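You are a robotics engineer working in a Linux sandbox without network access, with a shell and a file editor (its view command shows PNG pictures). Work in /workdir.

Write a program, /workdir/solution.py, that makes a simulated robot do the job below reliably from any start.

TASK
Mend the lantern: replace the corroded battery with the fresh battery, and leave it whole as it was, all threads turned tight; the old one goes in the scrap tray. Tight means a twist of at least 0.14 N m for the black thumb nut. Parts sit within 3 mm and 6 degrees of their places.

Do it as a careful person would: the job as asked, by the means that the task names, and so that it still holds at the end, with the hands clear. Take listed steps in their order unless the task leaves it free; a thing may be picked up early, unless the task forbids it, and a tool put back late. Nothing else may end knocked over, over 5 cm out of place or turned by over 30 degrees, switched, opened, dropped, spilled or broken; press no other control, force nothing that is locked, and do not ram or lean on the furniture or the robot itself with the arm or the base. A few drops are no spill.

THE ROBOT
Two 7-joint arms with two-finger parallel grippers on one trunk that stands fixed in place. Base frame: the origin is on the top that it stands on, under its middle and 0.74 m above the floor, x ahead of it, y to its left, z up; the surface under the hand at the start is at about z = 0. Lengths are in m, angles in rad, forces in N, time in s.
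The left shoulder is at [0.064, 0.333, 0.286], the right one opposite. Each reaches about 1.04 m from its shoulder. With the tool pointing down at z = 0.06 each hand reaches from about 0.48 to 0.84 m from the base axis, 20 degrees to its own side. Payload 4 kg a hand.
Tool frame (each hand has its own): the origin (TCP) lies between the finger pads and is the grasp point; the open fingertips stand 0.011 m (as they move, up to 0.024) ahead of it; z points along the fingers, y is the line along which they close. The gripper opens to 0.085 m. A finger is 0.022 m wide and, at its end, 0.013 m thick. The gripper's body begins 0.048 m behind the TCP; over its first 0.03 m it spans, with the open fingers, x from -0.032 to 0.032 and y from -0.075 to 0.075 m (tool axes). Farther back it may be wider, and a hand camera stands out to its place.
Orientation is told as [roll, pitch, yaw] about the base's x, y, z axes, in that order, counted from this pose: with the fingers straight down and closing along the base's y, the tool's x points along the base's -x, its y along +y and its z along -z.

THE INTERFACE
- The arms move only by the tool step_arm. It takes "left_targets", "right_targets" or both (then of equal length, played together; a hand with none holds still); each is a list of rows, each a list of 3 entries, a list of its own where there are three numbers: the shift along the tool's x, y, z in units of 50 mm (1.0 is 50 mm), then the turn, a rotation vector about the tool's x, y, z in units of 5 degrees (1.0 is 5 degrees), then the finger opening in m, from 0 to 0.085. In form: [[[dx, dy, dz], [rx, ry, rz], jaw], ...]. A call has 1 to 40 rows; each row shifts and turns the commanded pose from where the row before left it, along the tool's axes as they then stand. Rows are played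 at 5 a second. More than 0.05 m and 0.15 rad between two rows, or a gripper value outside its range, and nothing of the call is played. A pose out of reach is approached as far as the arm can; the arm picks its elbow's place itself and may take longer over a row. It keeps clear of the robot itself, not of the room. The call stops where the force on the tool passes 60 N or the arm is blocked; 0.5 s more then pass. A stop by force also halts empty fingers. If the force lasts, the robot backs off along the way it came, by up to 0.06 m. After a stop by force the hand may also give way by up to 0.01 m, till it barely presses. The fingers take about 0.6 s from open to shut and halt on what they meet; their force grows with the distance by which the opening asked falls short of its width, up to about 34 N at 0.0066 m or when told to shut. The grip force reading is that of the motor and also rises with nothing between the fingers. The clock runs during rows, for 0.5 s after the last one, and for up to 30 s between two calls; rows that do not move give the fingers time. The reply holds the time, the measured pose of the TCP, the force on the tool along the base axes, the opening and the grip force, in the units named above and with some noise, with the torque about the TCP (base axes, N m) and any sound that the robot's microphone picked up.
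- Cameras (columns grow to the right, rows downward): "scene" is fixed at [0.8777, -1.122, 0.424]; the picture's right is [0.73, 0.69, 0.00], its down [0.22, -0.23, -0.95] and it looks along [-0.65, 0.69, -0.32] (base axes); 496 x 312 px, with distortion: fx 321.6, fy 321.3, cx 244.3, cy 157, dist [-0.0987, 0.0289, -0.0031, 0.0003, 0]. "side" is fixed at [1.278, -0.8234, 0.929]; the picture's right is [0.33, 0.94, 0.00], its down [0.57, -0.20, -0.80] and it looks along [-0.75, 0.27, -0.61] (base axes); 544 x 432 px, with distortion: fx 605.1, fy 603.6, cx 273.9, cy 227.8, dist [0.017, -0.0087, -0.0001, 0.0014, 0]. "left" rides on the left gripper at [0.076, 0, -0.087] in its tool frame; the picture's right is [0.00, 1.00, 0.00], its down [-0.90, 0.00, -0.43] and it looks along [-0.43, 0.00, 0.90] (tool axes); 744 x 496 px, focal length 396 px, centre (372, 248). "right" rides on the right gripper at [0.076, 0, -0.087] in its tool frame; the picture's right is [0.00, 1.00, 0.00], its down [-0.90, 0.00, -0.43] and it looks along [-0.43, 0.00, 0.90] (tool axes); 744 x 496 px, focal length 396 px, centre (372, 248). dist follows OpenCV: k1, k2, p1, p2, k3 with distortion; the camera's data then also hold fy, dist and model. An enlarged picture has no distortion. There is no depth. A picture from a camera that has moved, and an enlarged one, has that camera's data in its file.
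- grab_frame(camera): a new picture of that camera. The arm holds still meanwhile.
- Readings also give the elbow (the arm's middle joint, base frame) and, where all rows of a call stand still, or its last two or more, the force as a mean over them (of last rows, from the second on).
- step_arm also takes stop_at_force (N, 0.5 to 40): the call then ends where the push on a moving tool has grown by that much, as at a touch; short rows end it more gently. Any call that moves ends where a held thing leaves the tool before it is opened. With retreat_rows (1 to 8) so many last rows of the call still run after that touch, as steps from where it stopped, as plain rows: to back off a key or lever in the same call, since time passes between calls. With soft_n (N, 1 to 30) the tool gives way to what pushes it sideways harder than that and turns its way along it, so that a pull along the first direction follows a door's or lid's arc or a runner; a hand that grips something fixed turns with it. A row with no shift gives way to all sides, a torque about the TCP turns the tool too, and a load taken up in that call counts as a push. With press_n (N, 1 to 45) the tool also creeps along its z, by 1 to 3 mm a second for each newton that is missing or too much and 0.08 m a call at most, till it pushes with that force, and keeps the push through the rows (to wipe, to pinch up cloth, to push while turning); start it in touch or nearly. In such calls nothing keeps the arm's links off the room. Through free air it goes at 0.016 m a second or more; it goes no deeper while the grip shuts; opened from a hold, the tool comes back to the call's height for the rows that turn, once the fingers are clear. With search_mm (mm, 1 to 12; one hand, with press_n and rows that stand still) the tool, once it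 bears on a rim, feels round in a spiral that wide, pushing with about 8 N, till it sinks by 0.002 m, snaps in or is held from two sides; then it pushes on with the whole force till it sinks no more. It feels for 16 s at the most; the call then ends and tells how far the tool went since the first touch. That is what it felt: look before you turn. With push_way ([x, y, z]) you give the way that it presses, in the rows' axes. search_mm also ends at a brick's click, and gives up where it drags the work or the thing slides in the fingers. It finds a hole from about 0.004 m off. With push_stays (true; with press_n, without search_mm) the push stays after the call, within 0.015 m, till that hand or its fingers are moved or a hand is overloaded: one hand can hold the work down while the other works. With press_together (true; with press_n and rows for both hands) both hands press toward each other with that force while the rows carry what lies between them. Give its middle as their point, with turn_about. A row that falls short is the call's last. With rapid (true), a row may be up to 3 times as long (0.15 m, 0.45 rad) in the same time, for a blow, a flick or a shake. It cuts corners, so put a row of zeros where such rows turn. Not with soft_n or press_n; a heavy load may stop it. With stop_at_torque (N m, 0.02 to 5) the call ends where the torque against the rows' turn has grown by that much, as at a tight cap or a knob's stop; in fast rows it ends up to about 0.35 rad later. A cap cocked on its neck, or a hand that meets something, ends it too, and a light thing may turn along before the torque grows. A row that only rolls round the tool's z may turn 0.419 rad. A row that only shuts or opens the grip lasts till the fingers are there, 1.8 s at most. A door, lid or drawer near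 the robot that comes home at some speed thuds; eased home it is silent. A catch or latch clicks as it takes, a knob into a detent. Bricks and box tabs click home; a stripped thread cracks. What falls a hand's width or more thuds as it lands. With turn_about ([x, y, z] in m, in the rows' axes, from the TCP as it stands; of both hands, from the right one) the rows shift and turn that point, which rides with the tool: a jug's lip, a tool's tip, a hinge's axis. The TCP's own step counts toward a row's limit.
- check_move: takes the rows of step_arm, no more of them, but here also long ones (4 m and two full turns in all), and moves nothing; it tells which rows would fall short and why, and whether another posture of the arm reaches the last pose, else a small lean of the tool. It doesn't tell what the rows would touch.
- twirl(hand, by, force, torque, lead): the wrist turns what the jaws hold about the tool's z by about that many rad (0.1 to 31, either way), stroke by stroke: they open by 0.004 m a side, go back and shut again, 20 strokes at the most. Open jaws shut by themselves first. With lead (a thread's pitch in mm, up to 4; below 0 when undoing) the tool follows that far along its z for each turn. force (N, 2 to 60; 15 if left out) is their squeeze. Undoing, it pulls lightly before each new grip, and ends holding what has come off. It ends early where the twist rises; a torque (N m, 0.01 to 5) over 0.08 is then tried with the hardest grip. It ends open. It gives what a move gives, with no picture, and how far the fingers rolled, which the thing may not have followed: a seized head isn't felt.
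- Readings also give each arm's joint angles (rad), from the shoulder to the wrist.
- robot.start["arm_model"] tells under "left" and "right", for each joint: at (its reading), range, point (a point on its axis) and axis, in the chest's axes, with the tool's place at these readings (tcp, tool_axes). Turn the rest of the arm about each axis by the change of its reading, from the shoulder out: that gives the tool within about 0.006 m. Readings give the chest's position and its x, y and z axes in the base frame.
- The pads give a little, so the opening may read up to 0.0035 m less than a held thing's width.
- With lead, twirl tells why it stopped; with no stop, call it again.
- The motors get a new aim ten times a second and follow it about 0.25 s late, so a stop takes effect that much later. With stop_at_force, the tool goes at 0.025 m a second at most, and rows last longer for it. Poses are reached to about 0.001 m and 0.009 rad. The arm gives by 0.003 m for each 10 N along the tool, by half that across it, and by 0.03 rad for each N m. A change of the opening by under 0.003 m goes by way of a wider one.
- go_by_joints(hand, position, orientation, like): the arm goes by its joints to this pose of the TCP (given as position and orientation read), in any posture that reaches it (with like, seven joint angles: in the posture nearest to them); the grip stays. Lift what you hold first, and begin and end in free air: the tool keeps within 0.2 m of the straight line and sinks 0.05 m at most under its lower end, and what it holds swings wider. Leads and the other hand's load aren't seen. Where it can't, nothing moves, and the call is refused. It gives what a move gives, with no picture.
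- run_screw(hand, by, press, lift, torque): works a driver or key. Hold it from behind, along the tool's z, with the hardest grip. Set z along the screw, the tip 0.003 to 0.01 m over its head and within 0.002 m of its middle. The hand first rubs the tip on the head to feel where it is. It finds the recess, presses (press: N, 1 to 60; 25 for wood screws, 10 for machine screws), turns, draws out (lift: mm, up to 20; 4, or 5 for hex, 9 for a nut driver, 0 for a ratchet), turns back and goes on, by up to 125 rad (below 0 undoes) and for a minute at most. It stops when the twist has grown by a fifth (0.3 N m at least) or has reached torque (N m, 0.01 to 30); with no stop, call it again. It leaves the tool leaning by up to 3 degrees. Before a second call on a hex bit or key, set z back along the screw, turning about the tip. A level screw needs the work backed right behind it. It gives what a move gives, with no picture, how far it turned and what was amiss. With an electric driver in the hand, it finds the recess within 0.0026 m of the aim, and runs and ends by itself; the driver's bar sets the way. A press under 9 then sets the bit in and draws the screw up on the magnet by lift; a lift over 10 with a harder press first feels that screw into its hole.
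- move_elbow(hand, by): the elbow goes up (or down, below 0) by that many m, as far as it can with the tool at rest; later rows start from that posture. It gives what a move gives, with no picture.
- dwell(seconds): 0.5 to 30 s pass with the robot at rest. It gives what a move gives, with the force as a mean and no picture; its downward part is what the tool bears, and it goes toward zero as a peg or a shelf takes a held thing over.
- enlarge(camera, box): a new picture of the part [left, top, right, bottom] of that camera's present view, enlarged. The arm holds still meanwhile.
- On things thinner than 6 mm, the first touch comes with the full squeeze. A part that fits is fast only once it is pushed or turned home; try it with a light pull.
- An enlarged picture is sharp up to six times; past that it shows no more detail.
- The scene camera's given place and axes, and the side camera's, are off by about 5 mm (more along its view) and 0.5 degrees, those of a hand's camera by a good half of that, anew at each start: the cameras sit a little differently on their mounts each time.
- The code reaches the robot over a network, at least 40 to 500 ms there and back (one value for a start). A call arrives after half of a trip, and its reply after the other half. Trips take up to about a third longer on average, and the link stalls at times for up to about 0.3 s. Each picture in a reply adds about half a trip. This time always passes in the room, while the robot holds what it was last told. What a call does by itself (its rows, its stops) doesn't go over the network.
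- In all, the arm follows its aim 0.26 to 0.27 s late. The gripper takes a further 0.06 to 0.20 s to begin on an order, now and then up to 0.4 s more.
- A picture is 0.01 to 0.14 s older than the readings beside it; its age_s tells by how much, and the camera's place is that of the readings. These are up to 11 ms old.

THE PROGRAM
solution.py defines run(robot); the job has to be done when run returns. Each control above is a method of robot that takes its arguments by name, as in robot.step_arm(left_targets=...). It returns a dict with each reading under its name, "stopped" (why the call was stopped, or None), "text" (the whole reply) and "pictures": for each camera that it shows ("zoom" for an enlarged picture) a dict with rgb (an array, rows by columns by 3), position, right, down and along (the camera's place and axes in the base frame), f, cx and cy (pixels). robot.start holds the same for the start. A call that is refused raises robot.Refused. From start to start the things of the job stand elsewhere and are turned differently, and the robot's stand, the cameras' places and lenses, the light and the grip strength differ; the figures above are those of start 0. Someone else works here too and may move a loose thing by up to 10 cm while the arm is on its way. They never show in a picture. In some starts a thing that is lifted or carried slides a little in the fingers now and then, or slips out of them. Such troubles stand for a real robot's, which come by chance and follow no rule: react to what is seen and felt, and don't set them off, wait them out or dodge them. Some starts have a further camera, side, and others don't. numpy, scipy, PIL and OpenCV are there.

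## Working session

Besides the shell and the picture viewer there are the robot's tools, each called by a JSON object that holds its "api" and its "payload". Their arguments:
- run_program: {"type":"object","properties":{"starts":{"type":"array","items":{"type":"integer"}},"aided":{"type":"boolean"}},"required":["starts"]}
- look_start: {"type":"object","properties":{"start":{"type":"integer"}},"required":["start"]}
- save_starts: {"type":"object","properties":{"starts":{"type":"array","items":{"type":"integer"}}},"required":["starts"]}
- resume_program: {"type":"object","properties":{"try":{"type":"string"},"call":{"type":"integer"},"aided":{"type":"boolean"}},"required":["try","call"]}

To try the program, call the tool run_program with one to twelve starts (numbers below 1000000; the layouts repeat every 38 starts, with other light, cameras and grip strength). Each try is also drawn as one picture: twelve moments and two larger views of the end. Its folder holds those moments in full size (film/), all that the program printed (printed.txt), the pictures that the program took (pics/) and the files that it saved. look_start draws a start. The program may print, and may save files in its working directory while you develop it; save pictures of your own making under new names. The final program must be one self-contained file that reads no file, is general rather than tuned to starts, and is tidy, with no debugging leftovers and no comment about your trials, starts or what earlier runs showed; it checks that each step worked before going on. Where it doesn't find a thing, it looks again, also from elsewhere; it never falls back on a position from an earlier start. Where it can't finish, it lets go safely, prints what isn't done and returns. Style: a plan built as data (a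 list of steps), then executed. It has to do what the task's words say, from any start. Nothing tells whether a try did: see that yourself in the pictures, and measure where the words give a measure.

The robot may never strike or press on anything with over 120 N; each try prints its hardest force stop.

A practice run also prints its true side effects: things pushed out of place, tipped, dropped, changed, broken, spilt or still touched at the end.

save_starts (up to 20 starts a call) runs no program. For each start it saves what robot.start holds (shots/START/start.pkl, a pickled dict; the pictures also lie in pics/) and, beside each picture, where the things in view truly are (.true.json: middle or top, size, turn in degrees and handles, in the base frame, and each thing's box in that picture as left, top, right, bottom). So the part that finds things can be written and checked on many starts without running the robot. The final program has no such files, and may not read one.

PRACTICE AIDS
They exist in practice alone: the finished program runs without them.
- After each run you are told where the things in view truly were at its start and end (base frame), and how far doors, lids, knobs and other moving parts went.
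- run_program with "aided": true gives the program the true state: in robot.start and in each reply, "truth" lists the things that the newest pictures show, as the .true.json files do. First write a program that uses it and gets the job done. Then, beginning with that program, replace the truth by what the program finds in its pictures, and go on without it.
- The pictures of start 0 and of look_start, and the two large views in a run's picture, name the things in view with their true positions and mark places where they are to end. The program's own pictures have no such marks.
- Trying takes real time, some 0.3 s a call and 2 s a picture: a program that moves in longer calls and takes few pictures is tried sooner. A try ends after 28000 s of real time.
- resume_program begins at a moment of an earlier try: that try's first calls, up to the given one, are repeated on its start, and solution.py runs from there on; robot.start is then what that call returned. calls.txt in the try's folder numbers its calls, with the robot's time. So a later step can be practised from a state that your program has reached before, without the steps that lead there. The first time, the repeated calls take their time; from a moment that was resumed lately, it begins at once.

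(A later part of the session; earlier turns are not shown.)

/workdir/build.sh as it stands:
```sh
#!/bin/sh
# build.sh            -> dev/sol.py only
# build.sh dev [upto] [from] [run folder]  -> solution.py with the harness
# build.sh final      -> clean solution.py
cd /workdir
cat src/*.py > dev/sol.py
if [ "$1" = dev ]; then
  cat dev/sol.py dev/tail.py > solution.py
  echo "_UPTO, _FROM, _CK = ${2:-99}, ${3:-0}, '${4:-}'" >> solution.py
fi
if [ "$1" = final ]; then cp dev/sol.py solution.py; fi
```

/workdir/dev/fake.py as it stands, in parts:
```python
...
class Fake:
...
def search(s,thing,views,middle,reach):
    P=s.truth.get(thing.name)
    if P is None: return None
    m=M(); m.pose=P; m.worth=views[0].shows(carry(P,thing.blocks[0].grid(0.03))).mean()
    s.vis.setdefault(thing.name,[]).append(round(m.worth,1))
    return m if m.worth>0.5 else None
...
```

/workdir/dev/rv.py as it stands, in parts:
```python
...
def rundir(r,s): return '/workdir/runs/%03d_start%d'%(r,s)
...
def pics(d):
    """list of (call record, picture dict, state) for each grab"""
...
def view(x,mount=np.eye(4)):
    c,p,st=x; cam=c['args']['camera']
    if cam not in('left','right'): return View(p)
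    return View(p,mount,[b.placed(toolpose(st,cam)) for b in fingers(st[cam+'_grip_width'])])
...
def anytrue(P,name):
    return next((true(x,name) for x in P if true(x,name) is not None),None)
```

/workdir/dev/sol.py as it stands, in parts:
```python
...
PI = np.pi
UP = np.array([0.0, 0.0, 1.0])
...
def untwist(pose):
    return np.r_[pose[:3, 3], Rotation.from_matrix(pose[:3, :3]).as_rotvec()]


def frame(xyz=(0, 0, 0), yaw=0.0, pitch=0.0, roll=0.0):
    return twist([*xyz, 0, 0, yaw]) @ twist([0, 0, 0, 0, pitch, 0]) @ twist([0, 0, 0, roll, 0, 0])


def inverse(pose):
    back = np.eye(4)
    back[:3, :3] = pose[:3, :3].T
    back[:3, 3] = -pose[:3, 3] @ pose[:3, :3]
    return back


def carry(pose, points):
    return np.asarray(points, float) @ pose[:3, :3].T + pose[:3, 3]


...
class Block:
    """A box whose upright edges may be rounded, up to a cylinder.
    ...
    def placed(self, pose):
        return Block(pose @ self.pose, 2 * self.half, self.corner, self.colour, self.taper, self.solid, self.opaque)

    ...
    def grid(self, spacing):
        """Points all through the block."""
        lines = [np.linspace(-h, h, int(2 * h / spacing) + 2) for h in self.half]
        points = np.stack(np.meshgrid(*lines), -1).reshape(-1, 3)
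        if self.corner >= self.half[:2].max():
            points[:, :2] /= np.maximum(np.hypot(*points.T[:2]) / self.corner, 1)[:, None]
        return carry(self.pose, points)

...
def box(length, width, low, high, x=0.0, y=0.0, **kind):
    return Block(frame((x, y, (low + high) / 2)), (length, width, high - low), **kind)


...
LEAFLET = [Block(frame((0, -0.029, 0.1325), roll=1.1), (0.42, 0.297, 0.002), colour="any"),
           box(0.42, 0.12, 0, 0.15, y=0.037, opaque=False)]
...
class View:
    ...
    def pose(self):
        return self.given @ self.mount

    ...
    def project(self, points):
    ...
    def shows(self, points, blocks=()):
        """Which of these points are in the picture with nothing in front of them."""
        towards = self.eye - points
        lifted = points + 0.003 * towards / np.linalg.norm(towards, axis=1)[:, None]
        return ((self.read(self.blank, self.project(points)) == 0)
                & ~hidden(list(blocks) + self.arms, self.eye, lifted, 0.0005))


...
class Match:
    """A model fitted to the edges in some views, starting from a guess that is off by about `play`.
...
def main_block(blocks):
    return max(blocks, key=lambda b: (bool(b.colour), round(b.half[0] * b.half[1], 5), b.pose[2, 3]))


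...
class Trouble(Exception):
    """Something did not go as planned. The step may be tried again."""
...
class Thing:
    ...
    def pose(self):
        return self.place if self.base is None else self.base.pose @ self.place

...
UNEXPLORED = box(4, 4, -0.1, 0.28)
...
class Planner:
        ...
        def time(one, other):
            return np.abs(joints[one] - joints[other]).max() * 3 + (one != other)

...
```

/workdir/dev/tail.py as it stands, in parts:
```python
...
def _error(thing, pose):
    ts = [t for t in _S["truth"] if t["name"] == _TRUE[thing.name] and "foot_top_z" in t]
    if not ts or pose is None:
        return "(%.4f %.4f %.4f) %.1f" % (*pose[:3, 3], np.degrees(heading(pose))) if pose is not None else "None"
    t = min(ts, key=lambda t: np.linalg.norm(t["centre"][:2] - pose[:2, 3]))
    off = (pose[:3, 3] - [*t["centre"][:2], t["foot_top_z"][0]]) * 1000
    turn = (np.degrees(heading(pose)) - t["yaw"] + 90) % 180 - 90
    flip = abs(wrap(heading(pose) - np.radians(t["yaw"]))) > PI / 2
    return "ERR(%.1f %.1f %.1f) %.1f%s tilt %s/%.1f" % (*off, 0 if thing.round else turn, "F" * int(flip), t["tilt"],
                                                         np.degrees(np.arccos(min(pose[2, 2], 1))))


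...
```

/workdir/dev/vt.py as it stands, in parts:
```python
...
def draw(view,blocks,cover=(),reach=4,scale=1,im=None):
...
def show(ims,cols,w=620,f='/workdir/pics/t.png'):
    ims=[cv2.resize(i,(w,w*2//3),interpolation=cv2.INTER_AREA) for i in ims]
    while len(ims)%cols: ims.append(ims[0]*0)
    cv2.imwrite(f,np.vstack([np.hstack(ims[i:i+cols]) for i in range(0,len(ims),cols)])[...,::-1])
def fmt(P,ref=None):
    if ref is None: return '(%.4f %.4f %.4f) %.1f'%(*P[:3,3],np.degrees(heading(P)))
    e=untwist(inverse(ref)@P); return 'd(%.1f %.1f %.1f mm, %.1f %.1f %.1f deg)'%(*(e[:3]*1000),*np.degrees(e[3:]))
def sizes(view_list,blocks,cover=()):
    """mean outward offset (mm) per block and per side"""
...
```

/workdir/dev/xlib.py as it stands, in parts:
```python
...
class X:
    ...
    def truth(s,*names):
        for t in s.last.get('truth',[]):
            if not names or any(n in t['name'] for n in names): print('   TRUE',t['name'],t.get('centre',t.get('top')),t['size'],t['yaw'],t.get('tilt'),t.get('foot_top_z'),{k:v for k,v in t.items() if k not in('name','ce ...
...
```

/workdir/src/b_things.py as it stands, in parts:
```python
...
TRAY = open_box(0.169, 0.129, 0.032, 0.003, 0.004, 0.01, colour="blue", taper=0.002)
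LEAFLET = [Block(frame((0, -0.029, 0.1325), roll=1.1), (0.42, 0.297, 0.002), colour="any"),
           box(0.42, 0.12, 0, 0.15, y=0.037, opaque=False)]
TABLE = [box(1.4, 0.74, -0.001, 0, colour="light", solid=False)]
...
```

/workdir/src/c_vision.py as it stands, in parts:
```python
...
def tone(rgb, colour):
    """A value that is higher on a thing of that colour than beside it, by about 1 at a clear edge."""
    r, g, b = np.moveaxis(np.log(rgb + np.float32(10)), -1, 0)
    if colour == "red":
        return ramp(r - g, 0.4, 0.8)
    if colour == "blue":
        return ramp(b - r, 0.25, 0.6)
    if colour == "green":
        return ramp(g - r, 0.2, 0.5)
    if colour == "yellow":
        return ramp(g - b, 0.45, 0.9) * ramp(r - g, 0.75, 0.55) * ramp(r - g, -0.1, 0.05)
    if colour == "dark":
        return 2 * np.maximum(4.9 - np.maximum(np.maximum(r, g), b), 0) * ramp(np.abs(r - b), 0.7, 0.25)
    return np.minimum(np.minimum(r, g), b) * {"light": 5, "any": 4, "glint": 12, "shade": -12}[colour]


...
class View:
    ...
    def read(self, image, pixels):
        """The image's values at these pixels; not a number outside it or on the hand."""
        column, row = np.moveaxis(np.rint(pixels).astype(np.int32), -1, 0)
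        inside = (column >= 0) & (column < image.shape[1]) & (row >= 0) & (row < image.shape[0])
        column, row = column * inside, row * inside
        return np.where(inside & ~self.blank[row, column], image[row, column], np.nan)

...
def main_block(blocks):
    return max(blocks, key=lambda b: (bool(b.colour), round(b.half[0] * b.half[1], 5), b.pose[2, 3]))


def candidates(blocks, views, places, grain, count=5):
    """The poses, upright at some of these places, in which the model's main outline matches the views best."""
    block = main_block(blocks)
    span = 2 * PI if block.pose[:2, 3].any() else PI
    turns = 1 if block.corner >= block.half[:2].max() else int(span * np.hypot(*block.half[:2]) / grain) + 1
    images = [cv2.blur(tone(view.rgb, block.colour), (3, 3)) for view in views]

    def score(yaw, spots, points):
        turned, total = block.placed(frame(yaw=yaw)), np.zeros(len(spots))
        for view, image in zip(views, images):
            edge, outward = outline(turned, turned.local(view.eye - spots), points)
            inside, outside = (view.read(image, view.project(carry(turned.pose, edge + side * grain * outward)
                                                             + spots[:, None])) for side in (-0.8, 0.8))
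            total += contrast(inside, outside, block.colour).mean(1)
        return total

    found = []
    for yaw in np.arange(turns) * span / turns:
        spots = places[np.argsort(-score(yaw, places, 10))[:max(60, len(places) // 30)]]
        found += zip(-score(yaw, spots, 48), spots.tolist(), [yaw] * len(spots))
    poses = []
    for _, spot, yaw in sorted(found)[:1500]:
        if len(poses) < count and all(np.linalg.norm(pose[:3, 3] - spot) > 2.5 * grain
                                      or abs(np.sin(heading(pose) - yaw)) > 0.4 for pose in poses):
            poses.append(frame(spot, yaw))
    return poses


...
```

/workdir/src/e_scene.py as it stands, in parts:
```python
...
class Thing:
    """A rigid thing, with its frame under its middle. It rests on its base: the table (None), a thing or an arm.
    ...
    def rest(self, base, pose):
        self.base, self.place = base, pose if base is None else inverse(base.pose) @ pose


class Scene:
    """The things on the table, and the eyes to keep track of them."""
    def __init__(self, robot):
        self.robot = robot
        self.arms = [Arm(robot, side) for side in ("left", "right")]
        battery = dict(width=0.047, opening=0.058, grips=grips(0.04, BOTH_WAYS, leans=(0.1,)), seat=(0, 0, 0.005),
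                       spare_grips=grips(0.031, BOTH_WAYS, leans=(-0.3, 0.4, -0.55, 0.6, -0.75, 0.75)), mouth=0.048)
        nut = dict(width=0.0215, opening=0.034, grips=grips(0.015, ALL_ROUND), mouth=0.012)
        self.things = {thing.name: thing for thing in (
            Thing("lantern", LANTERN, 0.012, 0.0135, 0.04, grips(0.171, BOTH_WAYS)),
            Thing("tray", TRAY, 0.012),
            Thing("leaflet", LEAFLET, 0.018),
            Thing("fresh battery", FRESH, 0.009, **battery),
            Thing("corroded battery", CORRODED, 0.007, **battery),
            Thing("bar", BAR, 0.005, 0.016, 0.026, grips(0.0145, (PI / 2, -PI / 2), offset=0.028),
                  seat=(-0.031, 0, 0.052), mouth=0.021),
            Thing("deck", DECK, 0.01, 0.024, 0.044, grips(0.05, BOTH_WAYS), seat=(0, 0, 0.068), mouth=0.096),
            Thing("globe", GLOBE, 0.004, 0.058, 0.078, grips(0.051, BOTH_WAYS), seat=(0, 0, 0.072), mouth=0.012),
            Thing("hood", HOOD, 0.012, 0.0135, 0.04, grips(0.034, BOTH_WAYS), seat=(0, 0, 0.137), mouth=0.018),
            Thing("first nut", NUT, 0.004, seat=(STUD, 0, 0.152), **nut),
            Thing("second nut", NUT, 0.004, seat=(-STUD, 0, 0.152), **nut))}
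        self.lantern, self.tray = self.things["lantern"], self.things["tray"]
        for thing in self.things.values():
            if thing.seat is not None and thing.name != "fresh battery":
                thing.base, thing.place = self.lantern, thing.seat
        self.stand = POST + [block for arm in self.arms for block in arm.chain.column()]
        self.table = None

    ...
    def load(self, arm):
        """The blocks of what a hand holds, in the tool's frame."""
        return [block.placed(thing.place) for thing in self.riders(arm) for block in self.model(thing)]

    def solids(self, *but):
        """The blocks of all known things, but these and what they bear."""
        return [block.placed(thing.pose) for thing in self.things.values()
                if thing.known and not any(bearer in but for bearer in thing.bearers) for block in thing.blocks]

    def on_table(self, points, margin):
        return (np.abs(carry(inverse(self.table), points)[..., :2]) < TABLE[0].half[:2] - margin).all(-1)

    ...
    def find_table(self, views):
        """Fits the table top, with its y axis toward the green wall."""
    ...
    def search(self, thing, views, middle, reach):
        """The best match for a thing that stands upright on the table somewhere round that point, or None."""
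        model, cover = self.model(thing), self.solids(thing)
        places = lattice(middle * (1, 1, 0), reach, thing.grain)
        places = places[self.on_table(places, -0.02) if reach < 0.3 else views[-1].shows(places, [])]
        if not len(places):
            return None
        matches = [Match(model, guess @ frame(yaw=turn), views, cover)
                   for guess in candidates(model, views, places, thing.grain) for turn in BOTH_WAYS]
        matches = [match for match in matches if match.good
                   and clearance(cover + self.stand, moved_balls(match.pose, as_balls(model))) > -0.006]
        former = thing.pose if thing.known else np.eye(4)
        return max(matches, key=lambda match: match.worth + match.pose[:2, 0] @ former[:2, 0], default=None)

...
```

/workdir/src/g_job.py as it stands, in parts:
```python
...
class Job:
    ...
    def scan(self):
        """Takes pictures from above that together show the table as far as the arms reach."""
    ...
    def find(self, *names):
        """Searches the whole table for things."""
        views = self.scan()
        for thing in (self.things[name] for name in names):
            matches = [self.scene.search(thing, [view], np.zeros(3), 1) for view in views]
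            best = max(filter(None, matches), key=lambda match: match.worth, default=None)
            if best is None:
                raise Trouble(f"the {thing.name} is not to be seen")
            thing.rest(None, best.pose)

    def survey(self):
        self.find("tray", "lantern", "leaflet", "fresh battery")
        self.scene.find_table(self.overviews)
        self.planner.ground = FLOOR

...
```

View /workdir/pics/t.png

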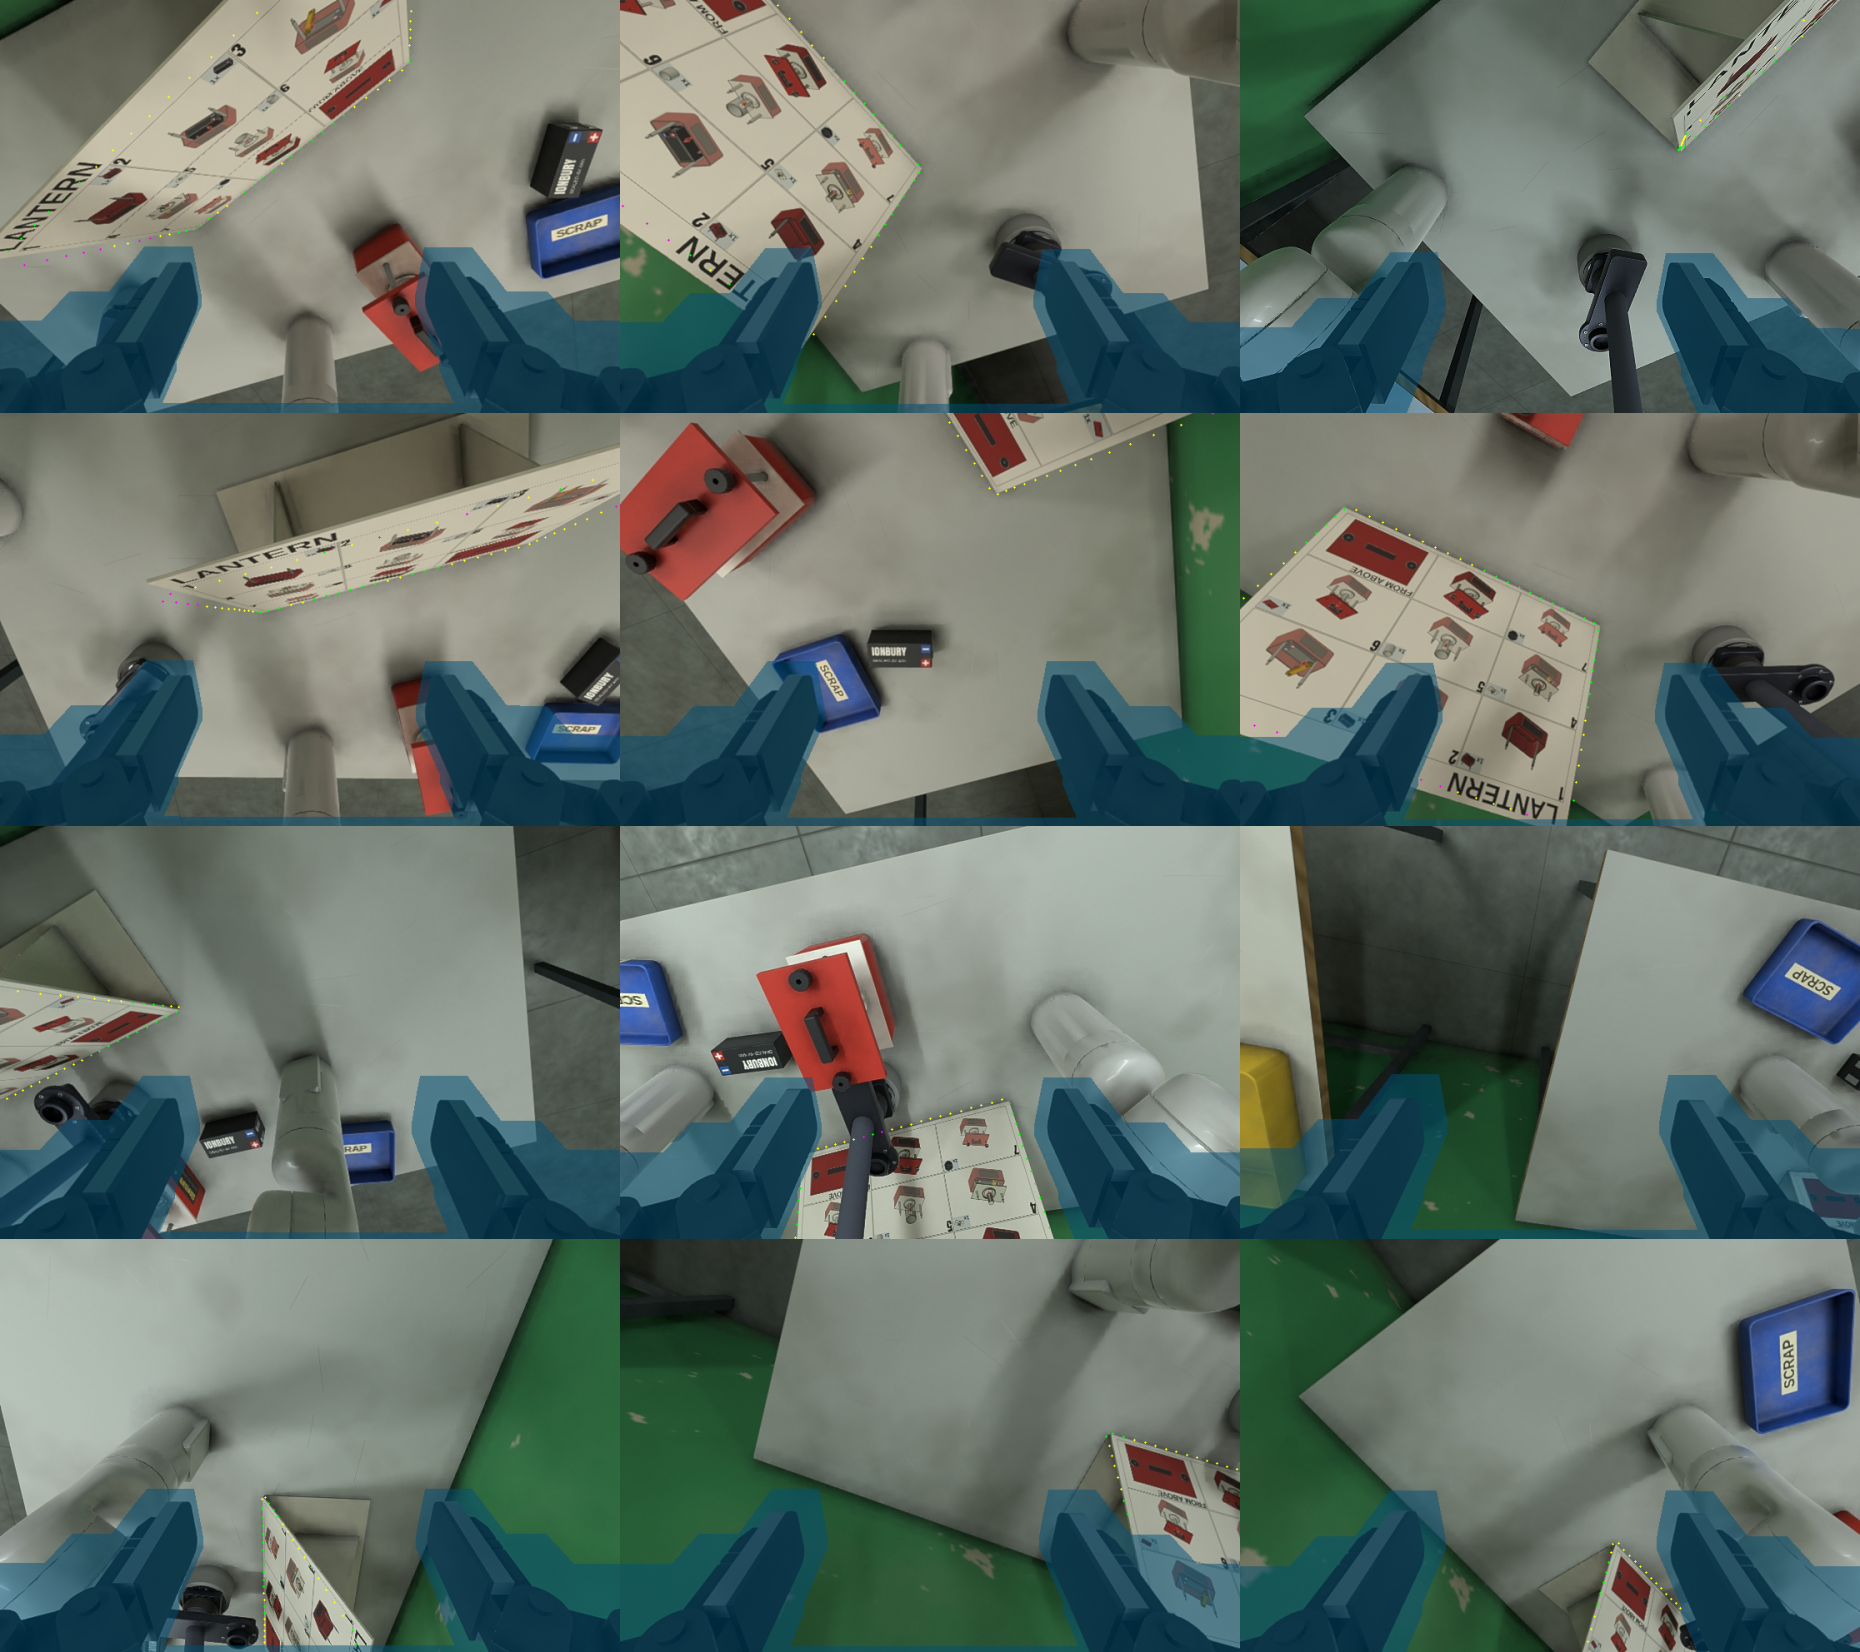

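```bash
cd /workdir/dev; cat > t2.py <<'EOF'
from rv import *
for s in range(38):
    T=geo.truth(s)
    if 'leaflet' in T: print(s,T['leaflet']['size'],T['leaflet']['centre'],T['leaflet']['yaw'],end=' | ')
print()
for s in (0,11,30):
    P=pics(rundir(21,s)); L=anytrue(P,'leaflet')
    print([t for x in P for t in x[2]['truth'] if t['name']=='leaflet'][0])
ims=[]
for s in (0,30):
    P=pics(rundir(21,s)); L=anytrue(P,'leaflet')
    for i in (2,3):
        v=view(P[i]); ims.append(draw(v,[b.placed(L) for b in LEAFLET],reach=8,scale=2))
show(ims,2,900)
EOF
python t2.py
```

```text
0 [0.42, 0.193, 0.265] [0.443, -0.074, 0.133] -29.0 | 1 [0.42, 0.193, 0.265] [0.459, -0.054, 0.133] -56.0 | 2 [0.42, 0.193, 0.265] [0.511, -0.096, 0.133] -51.0 | 3 [0.42, 0.193, 0.265] [0.513, 0.181, 0.133] -152.0 | 4 [0.42, 0.193, 0.265] [0.529, -0.125, 0.133] -40.0 | 5 [0.42, 0.193, 0.265] [0.328, -0.13, 0.133] -58.0 | 6 [0.42, 0.193, 0.265] [0.373, -0.014, 0.133] -51.0 | 7 [0.42, 0.193, 0.265] [0.516, -0.15, 0.133] -41.0 | 8 [0.42, 0.193, 0.265] [0.49, -0.122, 0.133] -36.0 | 9 [0.42, 0.193, 0.265] [0.494, -0.185, 0.133] -42.0 | 10 [0.42, 0.193, 0.265] [0.533, -0.118, 0.133] -32.0 | 12 [0.42, 0.193, 0.265] [0.447, -0.044, 0.133] -61.0 | 13 [0.42, 0.193, 0.265] [0.357, -0.14, 0.133] -52.0 | 15 [0.42, 0.193, 0.265] [0.379, -0.091, 0.133] -43.0 | 16 [0.42, 0.193, 0.265] [0.434, -0.118, 0.133] -25.0 | 17 [0.42, 0.193, 0.265] [0.585, -0.225, 0.133] -32.0 | 18 [0.42, 0.193, 0.265] [0.513, -0.139, 0.133] -52.0 | 20 [0.42, 0.193, 0.265] [0.442, -0.372, 0.133] -69.0 | 21 [0.42, 0.193, 0.265] [0.322, 0.027, 0.133] -49.0 | 22 [0.42, 0.193, 0.265] [0.379, -0.004, 0.133] -44.0 | 25 [0.42, 0.193, 0.265] [0.343, -0.053, 0.133] -32.0 | 27 [0.42, 0.193, 0.265] [0.395, -0.114, 0.133] -27.0 | 28 [0.42, 0.193, 0.265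] [0.428, -0.074, 0.133] -40.0 | 29 [0.42, 0.193, 0.265] [0.456, -0.193, 0.133] -50.0 | 30 [0.42, 0.193, 0.265] [0.41, -0.073, 0.133] -44.0 | 31 [0.42, 0.193, 0.265] [0.302, 0.069, 0.133] -38.0 | 35 [0.42, 0.193, 0.265] [0.409, -0.015, 0.133] -32.0 | 36 [0.42, 0.193, 0.265] [0.455, -0.054, 0.133] -52.0 | 37 [0.42, 0.193, 0.265] [0.458, -0.221, 0.133] -40.0 | 
{'name': 'leaflet', 'centre': [0.443, -0.074, 0.133], 'size': [0.42, 0.193, 0.265], 'yaw': -29.0, 'tilt': 0, 'foot_top_z': [0.0, 0.265]}
{'name': 'leaflet', 'centre': [-0.205, -0.036, 0.133], 'size': [0.42, 0.193, 0.265], 'yaw': 97.0, 'tilt': 0, 'foot_top_z': [0.0, 0.265]}
{'name': 'leaflet', 'centre': [0.41, -0.073, 0.133], 'size': [0.42, 0.193, 0.265], 'yaw': -44.0, 'tilt': 0, 'foot_top_z': [0.0, 0.265]}
```

View /workdir/pics/t.png

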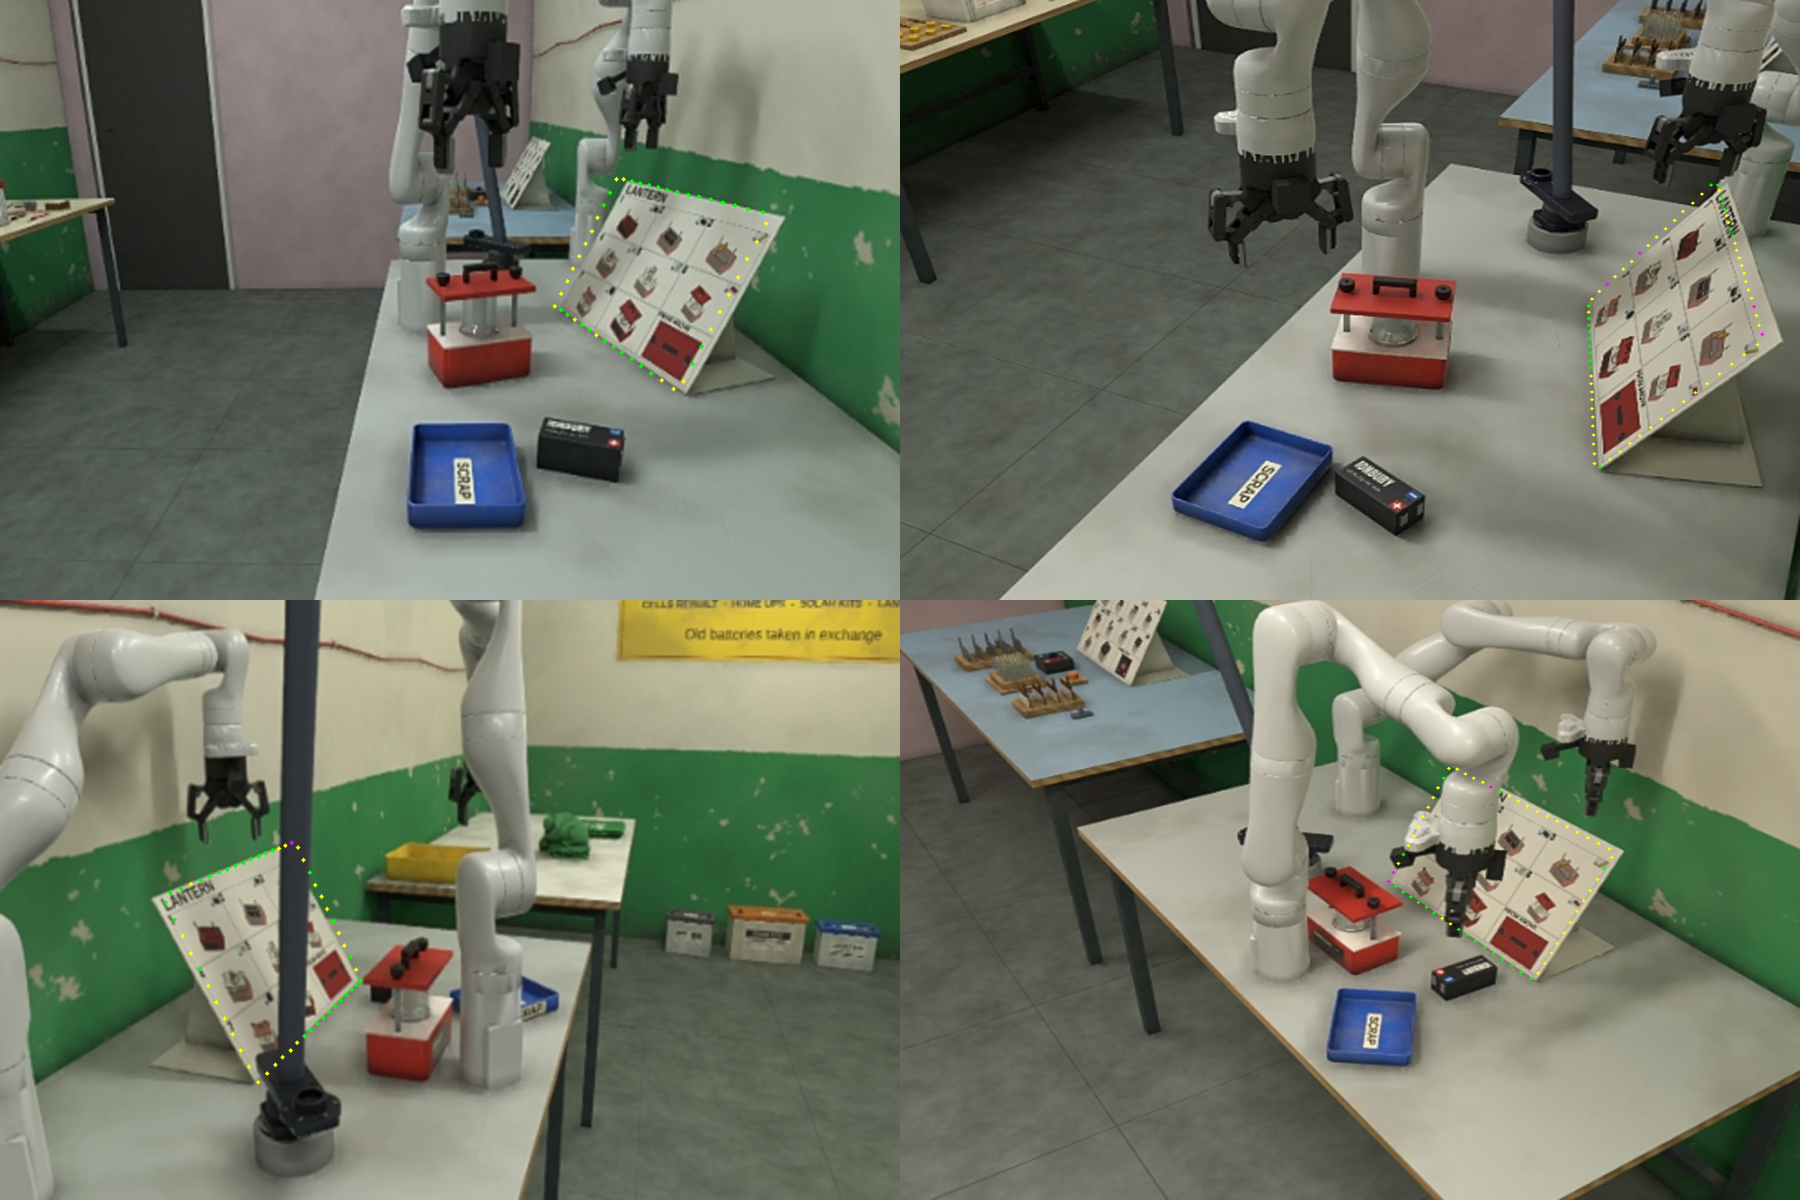

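```bash
cd /workdir/dev; cat > t2.py <<'EOF'
from rv import *
ims=[]
for s in (0,30,11):
    P=pics(rundir(21,s)); L=anytrue(P,'leaflet')
    V=[view(x) for x in P if x[0]['args']['camera'] in('left','right')]
    B=frame((0,-0.0215,0.132),roll=1.047)
    blk=[Block(frame(),(0.42,0.297,0.005),colour='any')]
    m=Match(blk,L@B,V,[],np.array([.01,.01,.01,.05,.02,.02]),reaches=(14,8,5,4))
    R=inverse(L)@m.pose; print(s,m.hits,m.shown,np.round(untwist(R),4)); sizes(V,[b.placed(m.pose) for b in blk])
    best=sorted(V,key=lambda v:-v.shows(carry(m.pose,blk[0].grid(0.03))).mean()*((v.eye-m.pose[:3,3])@m.pose[:3,2])/np.linalg.norm(v.eye-m.pose[:3,3]))[:2]
    for v in best:
        X,Y=np.meshgrid(np.arange(-0.24,0.24,0.0008),np.arange(0.16,-0.16,-0.0008))
        uv=v.project(carry(m.pose,np.stack([X,Y,X*0+0.0025],-1))).astype(np.float32)
        ims.append(cv2.remap(v.rgb,uv,None,cv2.INTER_LINEAR))
show(ims,3,600)
EOF
python t2.py
```

```text
0 354 457 [-7.0000e-04 -2.0400e-02  1.2980e-01  1.0537e+00  2.4000e-03  8.9000e-03]
   block 0 any +xT 0.30(71) +xB 0.20(7) -xT 0.28(57) -xB -3.63(22) +yB -0.05(55) -yT -0.02(215)
30 476 779 [ 0.0021 -0.0207  0.1318  1.0542  0.0184  0.0039]
   block 0 any +xT -3.20(107) +xB -7.03(24) -xT -0.06(97) -xB -1.07(94) +yB 0.13(92) -yT -0.11(348)
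11 434 653 [ 3.0000e-04 -2.0800e-02  1.3880e-01  1.0558e+00  4.0000e-04 -4.3000e-03]
   block 0 any +xT -1.30(34) +xB -0.21(102) -xT -0.37(60) -xB -0.61(72) +yB 1.35(37) -yT -0.50(306)
```

View /workdir/pics/t.png

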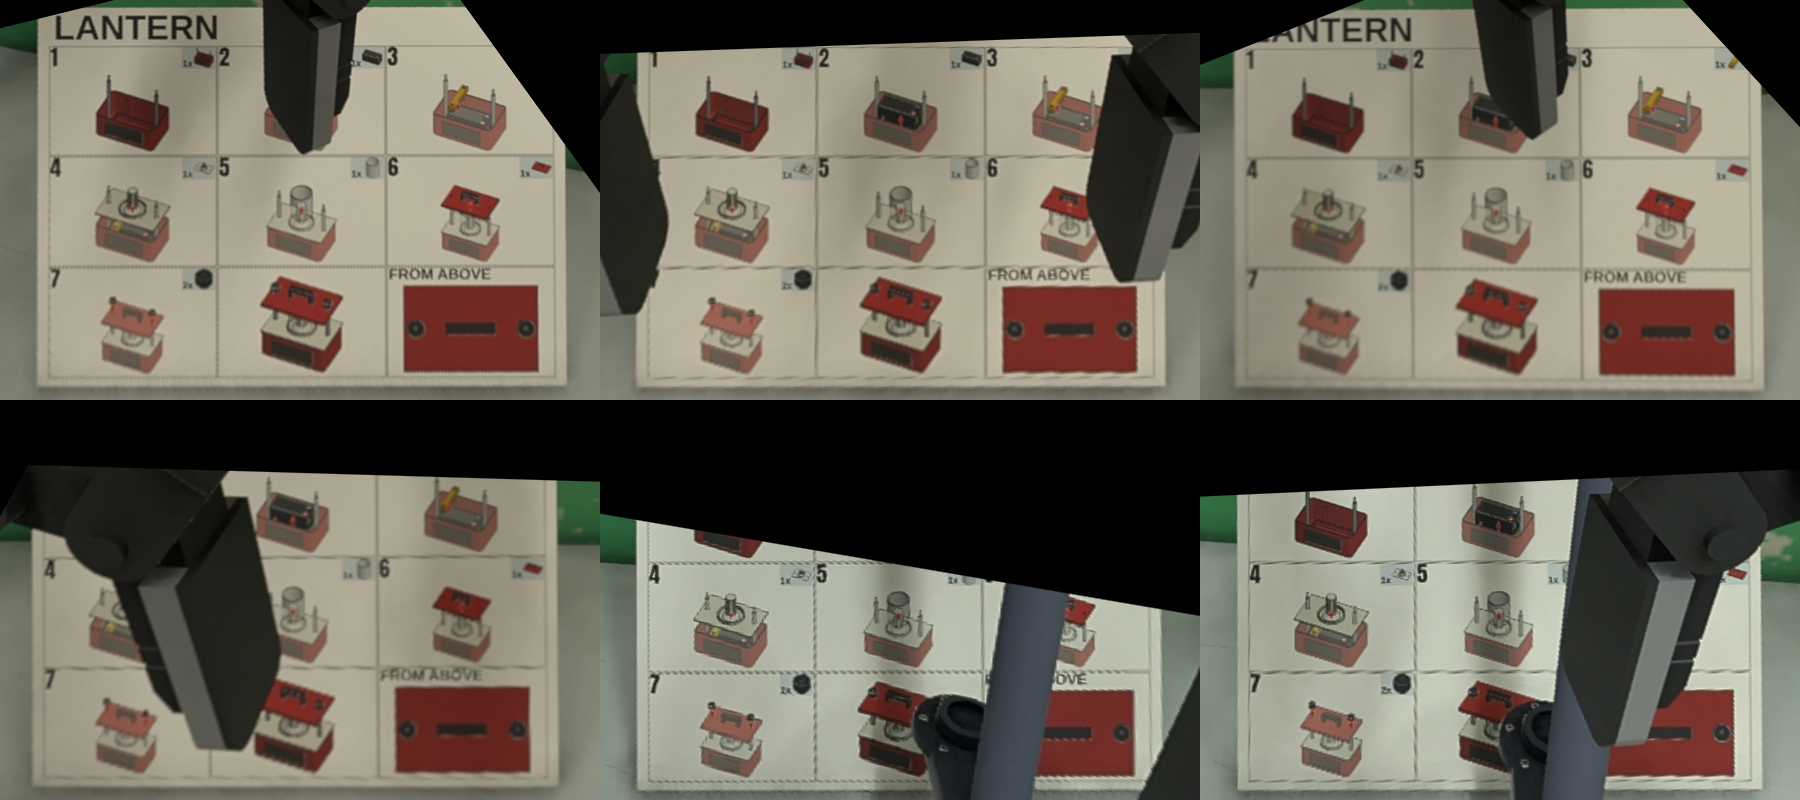

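```bash
cd /workdir && python - <<'EOF'
import re
def sub(f,a,b,n=1):
    s=open(f).read(); assert s.count(a)>=1,(f,a); open(f,'w').write(s.replace(a,b) if n==0 else s.replace(a,b,n))
sub('src/b_things.py','''LEAFLET = [Block(frame((0, -0.029, 0.1325), roll=1.1), (0.42, 0.297, 0.002), colour="any"),
           box(0.42, 0.12, 0, 0.15, y=0.037, opaque=False)]''','''EASEL = frame((0, 0, 0.044), roll=PI / 3)
LEAFLET = [box(0.107, 0.069, 0, 0, colour="red", solid=False).placed(EASEL),
           box(0.42, 0.3, -0.005, 0, x=-0.137, y=0.103, colour="paper").placed(EASEL),
           box(0.42, 0.13, 0, 0.004, x=-0.137, y=0.106), box(0.34, 0.06, 0, 0.13, x=-0.137, y=0.11)]''')
sub('src/c_vision.py','''    if colour == "dark":''','''    if colour == "paper":
        return 4 * g + 8 * np.clip(r - b, -0.3, 0.3)
    if colour == "dark":''')
sub('src/c_vision.py','''    return max(blocks, key=lambda b: (bool(b.colour), round''','''    return max(blocks, key=lambda b: (b.colour not in (None, "paper"), round''')
sub('src/c_vision.py','''span = 2 * PI if block.pose[:2, 3].any() else PI''','''span = 2 * PI if block.pose[2, 2] < 0.9 else PI''')
sub('src/e_scene.py','Thing("leaflet", LEAFLET, 0.018)','Thing("leaflet", LEAFLET, 0.011)')
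EOF
cat > dev/sub.py <<'EOF'
def sub(f,a,b,n=1):
    f='/workdir/'+f
    s=open(f).read(); assert s.count(a)==1 or (n==0 and s.count(a)),(f,s.count(a),a); open(f,'w').write(s.replace(a,b))
EOF
./build.sh; cd dev; cat > t3.py <<'EOF'
from rv import *
import fake
ims=[]
for s in (0,30,11):
    P=pics(rundir(21,s)); L=anytrue(P,'leaflet')@frame((0.137,-0.0735,0))
    V=[view(x) for x in P if x[0]['args']['camera'] in('left','right')][:12]
    sc=Scene(fake.Fake(s)); sc.find_table(V[:7]); sc.lantern.rest(None,anytrue(P,'lantern body'))
    for i,v in enumerate(V):
        t=time.time(); m=fake_search=None
        m=SEARCH(sc,sc.things['leaflet'],[v],np.zeros(3),1) if 0 else None
        break
EOF
cat > t3.py <<'EOF'
from rv import *
class R:
    def __init__(s,n): s.start=geo.load(n)
ims=[]
for s in (0,30,11):
    P=pics(rundir(21,s)); L=anytrue(P,'leaflet')@frame((0.137,-0.0735,0))
    V=[view(x) for x in P if x[0]['args']['camera'] in('left','right')][:12]
    sc=Scene(R(s)); sc.find_table(V[:7]); sc.lantern.rest(None,anytrue(P,'lantern body'))
    for i,v in enumerate(V):
        v.arms=sc.stand
        t=time.time(); m=sc.search(sc.things['leaflet'],[v],np.zeros(3),1)
        m0=Match(LEAFLET,L,[v],sc.solids())
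        print(s,i,'%.1fs'%(time.time()-t),'red shown %.1f'%v.shows(carry(L,LEAFLET[0].grid(0.02)),sc.solids()).mean(),'true start %d/%d'%(m0.hits,m0.shown),fmt(m0.pose,L),'|',m and '%d/%d %s'%(m.hits,m.shown,fmt(m.pose,L)))
EOF
python t3.py
```

```text
0 0 1.6s red shown 0.9 true start 52/71 d(-1.5 1.2 0.0 mm, -0.0 0.0 0.0 deg) | 45/71 d(8.1 1.3 0.0 mm, -0.0 0.0 -0.1 deg)
0 1 1.8s red shown 0.7 true start 22/32 d(-1.6 1.0 -0.0 mm, 0.0 -0.0 -1.0 deg) | 22/32 d(-1.6 1.0 -0.0 mm, 0.0 -0.0 -1.0 deg)
0 2 1.9s red shown 1.0 true start 69/93 d(-1.9 1.7 0.0 mm, 0.0 -0.0 0.4 deg) | 69/93 d(-1.9 1.7 0.0 mm, 0.0 -0.0 0.4 deg)
0 3 1.3s red shown 0.2 true start 38/44 d(0.1 2.5 -0.0 mm, 0.0 -0.0 0.7 deg) | None
0 4 1.6s red shown 1.0 true start 44/48 d(-2.9 -1.1 -0.0 mm, 0.0 -0.0 0.1 deg) | 44/48 d(-2.9 -1.1 -0.0 mm, 0.0 -0.0 0.1 deg)
0 5 1.2s red shown 0.0 true start 30/32 d(3.4 3.2 -0.0 mm, 0.0 0.0 0.8 deg) | None
0 6 1.5s red shown 0.6 true start 43/52 d(-0.4 0.1 -0.0 mm, 0.0 -0.0 0.2 deg) | 43/52 d(-0.4 0.1 -0.0 mm, 0.0 -0.0 0.2 deg)
0 7 2.1s red shown 1.0 true start 38/60 d(9.6 3.4 0.0 mm, 0.0 -0.0 1.6 deg) | 38/60 d(9.5 3.4 0.0 mm, 0.0 -0.0 1.6 deg)
0 8 2.2s red shown 0.7 true start 32/41 d(-1.3 2.2 -0.0 mm, 0.0 0.0 -0.2 deg) | 32/41 d(-1.3 2.2 -0.0 mm, 0.0 0.0 -0.2 deg)
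0 9 2.2s red shown 0.0 true start 16/16 d(1.3 1.8 0.0 mm, -0.0 -0.0 0.6 deg) | None
0 10 1.7s red shown 0.0 true start 11/12 d(4.4 -2.3 0.0 mm, -0.0 -0.0 -0.6 deg) | None
0 11 2.1s red shown 1.0 true start 67/85 d(-1.1 0.8 -0.0 mm, 0.0 -0.0 0.2 deg) | 67/85 d(-1.1 0.8 -0.0 mm, 0.0 -0.0 0.2 deg)
30 0 1.7s red shown 0.9 true start 39/44 d(2.3 -3.8 0.0 mm, -0.0 -0.0 0.3 deg) | 39/44 d(2.3 -3.8 0.0 mm, -0.0 -0.0 0.3 deg)
30 1 1.7s red shown 1.0 true start 40/54 d(-7.2 0.7 -0.0 mm, 0.0 0.0 -0.7 deg) | 40/54 d(-7.2 0.8 -0.0 mm, 0.0 0.0 -0.7 deg)
30 2 2.5s red shown 1.0 true start 50/64 d(3.9 1.7 -0.0 mm, 0.0 0.0 0.5 deg) | None
30 3 2.2s red shown 0.0 true start 12/12 d(-0.0 3.0 0.0 mm, -0.0 -0.0 0.3 deg) | None
30 4 2.4s red shown 1.0 true start 48/52 d(-4.3 -0.8 0.0 mm, 0.0 0.0 -0.1 deg) | 48/52 d(-4.3 -0.7 -0.0 mm, 0.0 0.0 -0.1 deg)
30 5 1.4s red shown 0.0 true start 19/19 d(4.7 2.6 0.0 mm, -0.0 -0.0 0.5 deg) | None
30 6 1.6s red shown 0.0 true start 40/40 d(3.1 -0.7 -0.0 mm, 0.0 -0.0 0.7 deg) | None
30 7 1.5s red shown 1.0 true start 81/101 d(1.1 0.3 0.0 mm, 0.0 0.0 0.2 deg) | None
30 8 1.4s red shown 0.0 true start 13/13 d(4.2 -0.2 0.0 mm, 0.0 0.0 0.1 deg) | None
30 9 1.5s red shown 0.3 true start 33/33 d(1.0 2.4 0.0 mm, 0.0 0.0 0.2 deg) | None
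30 10 1.5s red shown 1.0 true start 56/70 d(-5.5 -0.2 -0.0 mm, 0.0 -0.0 -0.1 deg) | 56/70 d(-5.5 -0.2 -0.0 mm, 0.0 -0.0 -0.1 deg)
30 11 1.5s red shown 0.7 true start 44/47 d(1.2 0.6 -0.0 mm, -0.0 -0.0 0.1 deg) | 44/47 d(1.2 0.7 -0.0 mm, -0.0 -0.0 0.1 deg)
11 0 1.4s red shown 0.0 true start 0/0 d(0.0 0.0 0.0 mm, 0.0 0.0 0.0 deg) | None
11 1 1.2s red shown 0.0 true start 0/0 d(0.0 0.0 0.0 mm, 0.0 0.0 0.0 deg) | None
11 2 1.3s red shown 1.0 true start 56/62 d(-8.7 0.7 -0.0 mm, 0.0 -0.0 -0.6 deg) | 55/62 d(-8.7 0.7 -0.0 mm, 0.0 -0.0 -0.6 deg)
11 3 1.3s red shown 0.5 true start 37/42 d(-1.3 1.2 0.0 mm, 0.0 -0.0 -0.6 deg) | 37/42 d(-1.3 1.2 0.0 mm, 0.0 -0.0 -0.6 deg)
11 4 1.1s red shown 0.0 true start 0/0 d(0.0 0.0 0.0 mm, 0.0 0.0 0.0 deg) | None
11 5 1.3s red shown 0.5 true start 37/45 d(9.2 -0.1 -0.0 mm, 0.0 0.0 -0.1 deg) | 39/45 d(9.1 0.3 -0.0 mm, 0.0 0.0 -0.1 deg)
11 6 1.5s red shown 1.0 true start 42/46 d(-10.3 1.3 0.0 mm, -0.0 0.0 -0.6 deg) | 42/46 d(-10.3 1.3 0.0 mm, -0.0 0.0 -0.6 deg)
11 7 1.5s red shown 1.0 true start 42/46 d(-9.7 3.3 0.0 mm, -0.0 0.0 -0.6 deg) | 42/46 d(-9.7 3.3 0.0 mm, -0.0 0.0 -0.6 deg)
11 8 1.4s red shown 0.3 true start 37/45 d(-1.8 1.4 0.0 mm, 0.0 -0.0 -0.4 deg) | None
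11 9 1.3s red shown 0.7 true start 24/29 d(0.3 10.6 -0.0 mm, 0.0 0.0 -0.9 deg) | 24/29 d(0.3 10.6 -0.0 mm, 0.0 0.0 -0.9 deg)
11 10 1.3s red shown 0.3 true start 28/29 d(8.1 0.7 -0.0 mm, 0.0 0.0 -0.1 deg) | 28/29 d(8.3 0.1 -0.0 mm, -0.0 0.0 -0.2 deg)
11 11 1.3s red shown 0.0 true start 0/0 d(0.0 0.0 0.0 mm, 0.0 0.0 0.0 deg) | None
```

```bash
cd /workdir/dev && python - <<'EOF'
from sub import sub
sub('src/b_things.py','''           box(0.42, 0.3, -0.005, 0, x=-0.137, y=0.103, colour="paper").placed(EASEL),
           box(0.42, 0.13, 0, 0.004, x=-0.137, y=0.106), box(0.34, 0.06, 0, 0.13, x=-0.137, y=0.11)]''',
'''           box(0.42, 0.3, -0.005, 0, x=-0.137, y=0.103, colour="paper", solid=False, opaque=True).placed(EASEL),
           box(0.435, 0.3, -0.005, 0, x=-0.137, y=0.103, opaque=False).placed(EASEL),
           box(0.42, 0.13, 0, 0.004, x=-0.137, y=0.106), box(0.34, 0.06, 0, 0.13, x=-0.137, y=0.11)]''')
sub('src/e_scene.py','''        places = places[self.on_table(places, -0.02) if reach < 0.3 else views[-1].shows(places, [])]
''','''        places = places[self.on_table(places, -0.02)]
        if reach > 0.3:
            places = places[views[-1].shows(places + main_block(model).bounds[1, 2] * UP, cover)]
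''')
sub('src/g_job.py','''        self.find("tray", "lantern", "leaflet", "fresh battery")
        self.scene.find_table(self.overviews)
''','''        self.find(*(name for name in ("tray", "lantern", "leaflet", "fresh battery") if not self.things[name].known))
''')
sub('src/g_job.py','''        views = self.scan()
        for thing in (self.things[name] for name in names):
            matches = [self.scene.search(thing, [view], np.zeros(3), 1) for view in views]
            best = max(filter(None, matches), key=lambda match: match.worth, default=None)
            if best is None:
                raise Trouble(f"the {thing.name} is not to be seen")
            thing.rest(None, best.pose)
''','''        views, missing = self.scan(), []
        if self.planner.ground is UNEXPLORED:
            self.scene.find_table(self.overviews)
        for thing in (self.things[name] for name in names):
            matches = [self.scene.search(thing, [view], np.zeros(3), 1) for view in views]
            best = max(filter(None, matches), key=lambda match: match.worth, default=None)
            if best is None:
                missing.append(thing.name)
            else:
                thing.rest(None, best.pose)
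        if missing:
            raise Trouble(f"the {missing[0]} is not to be seen")
''')
sub('dev/tail.py','''    off = (pose''','''    if thing.name == "leaflet":
        pose = pose @ frame((-0.137, 0.0735, 0))
    off = (pose''')
EOF
cd ..; ./build.sh dev; (sleep 200; top -b -n 1 | head -15 > /tmp/top.txt) > /dev/null 2>&1 &
```

```text
(no output)
```

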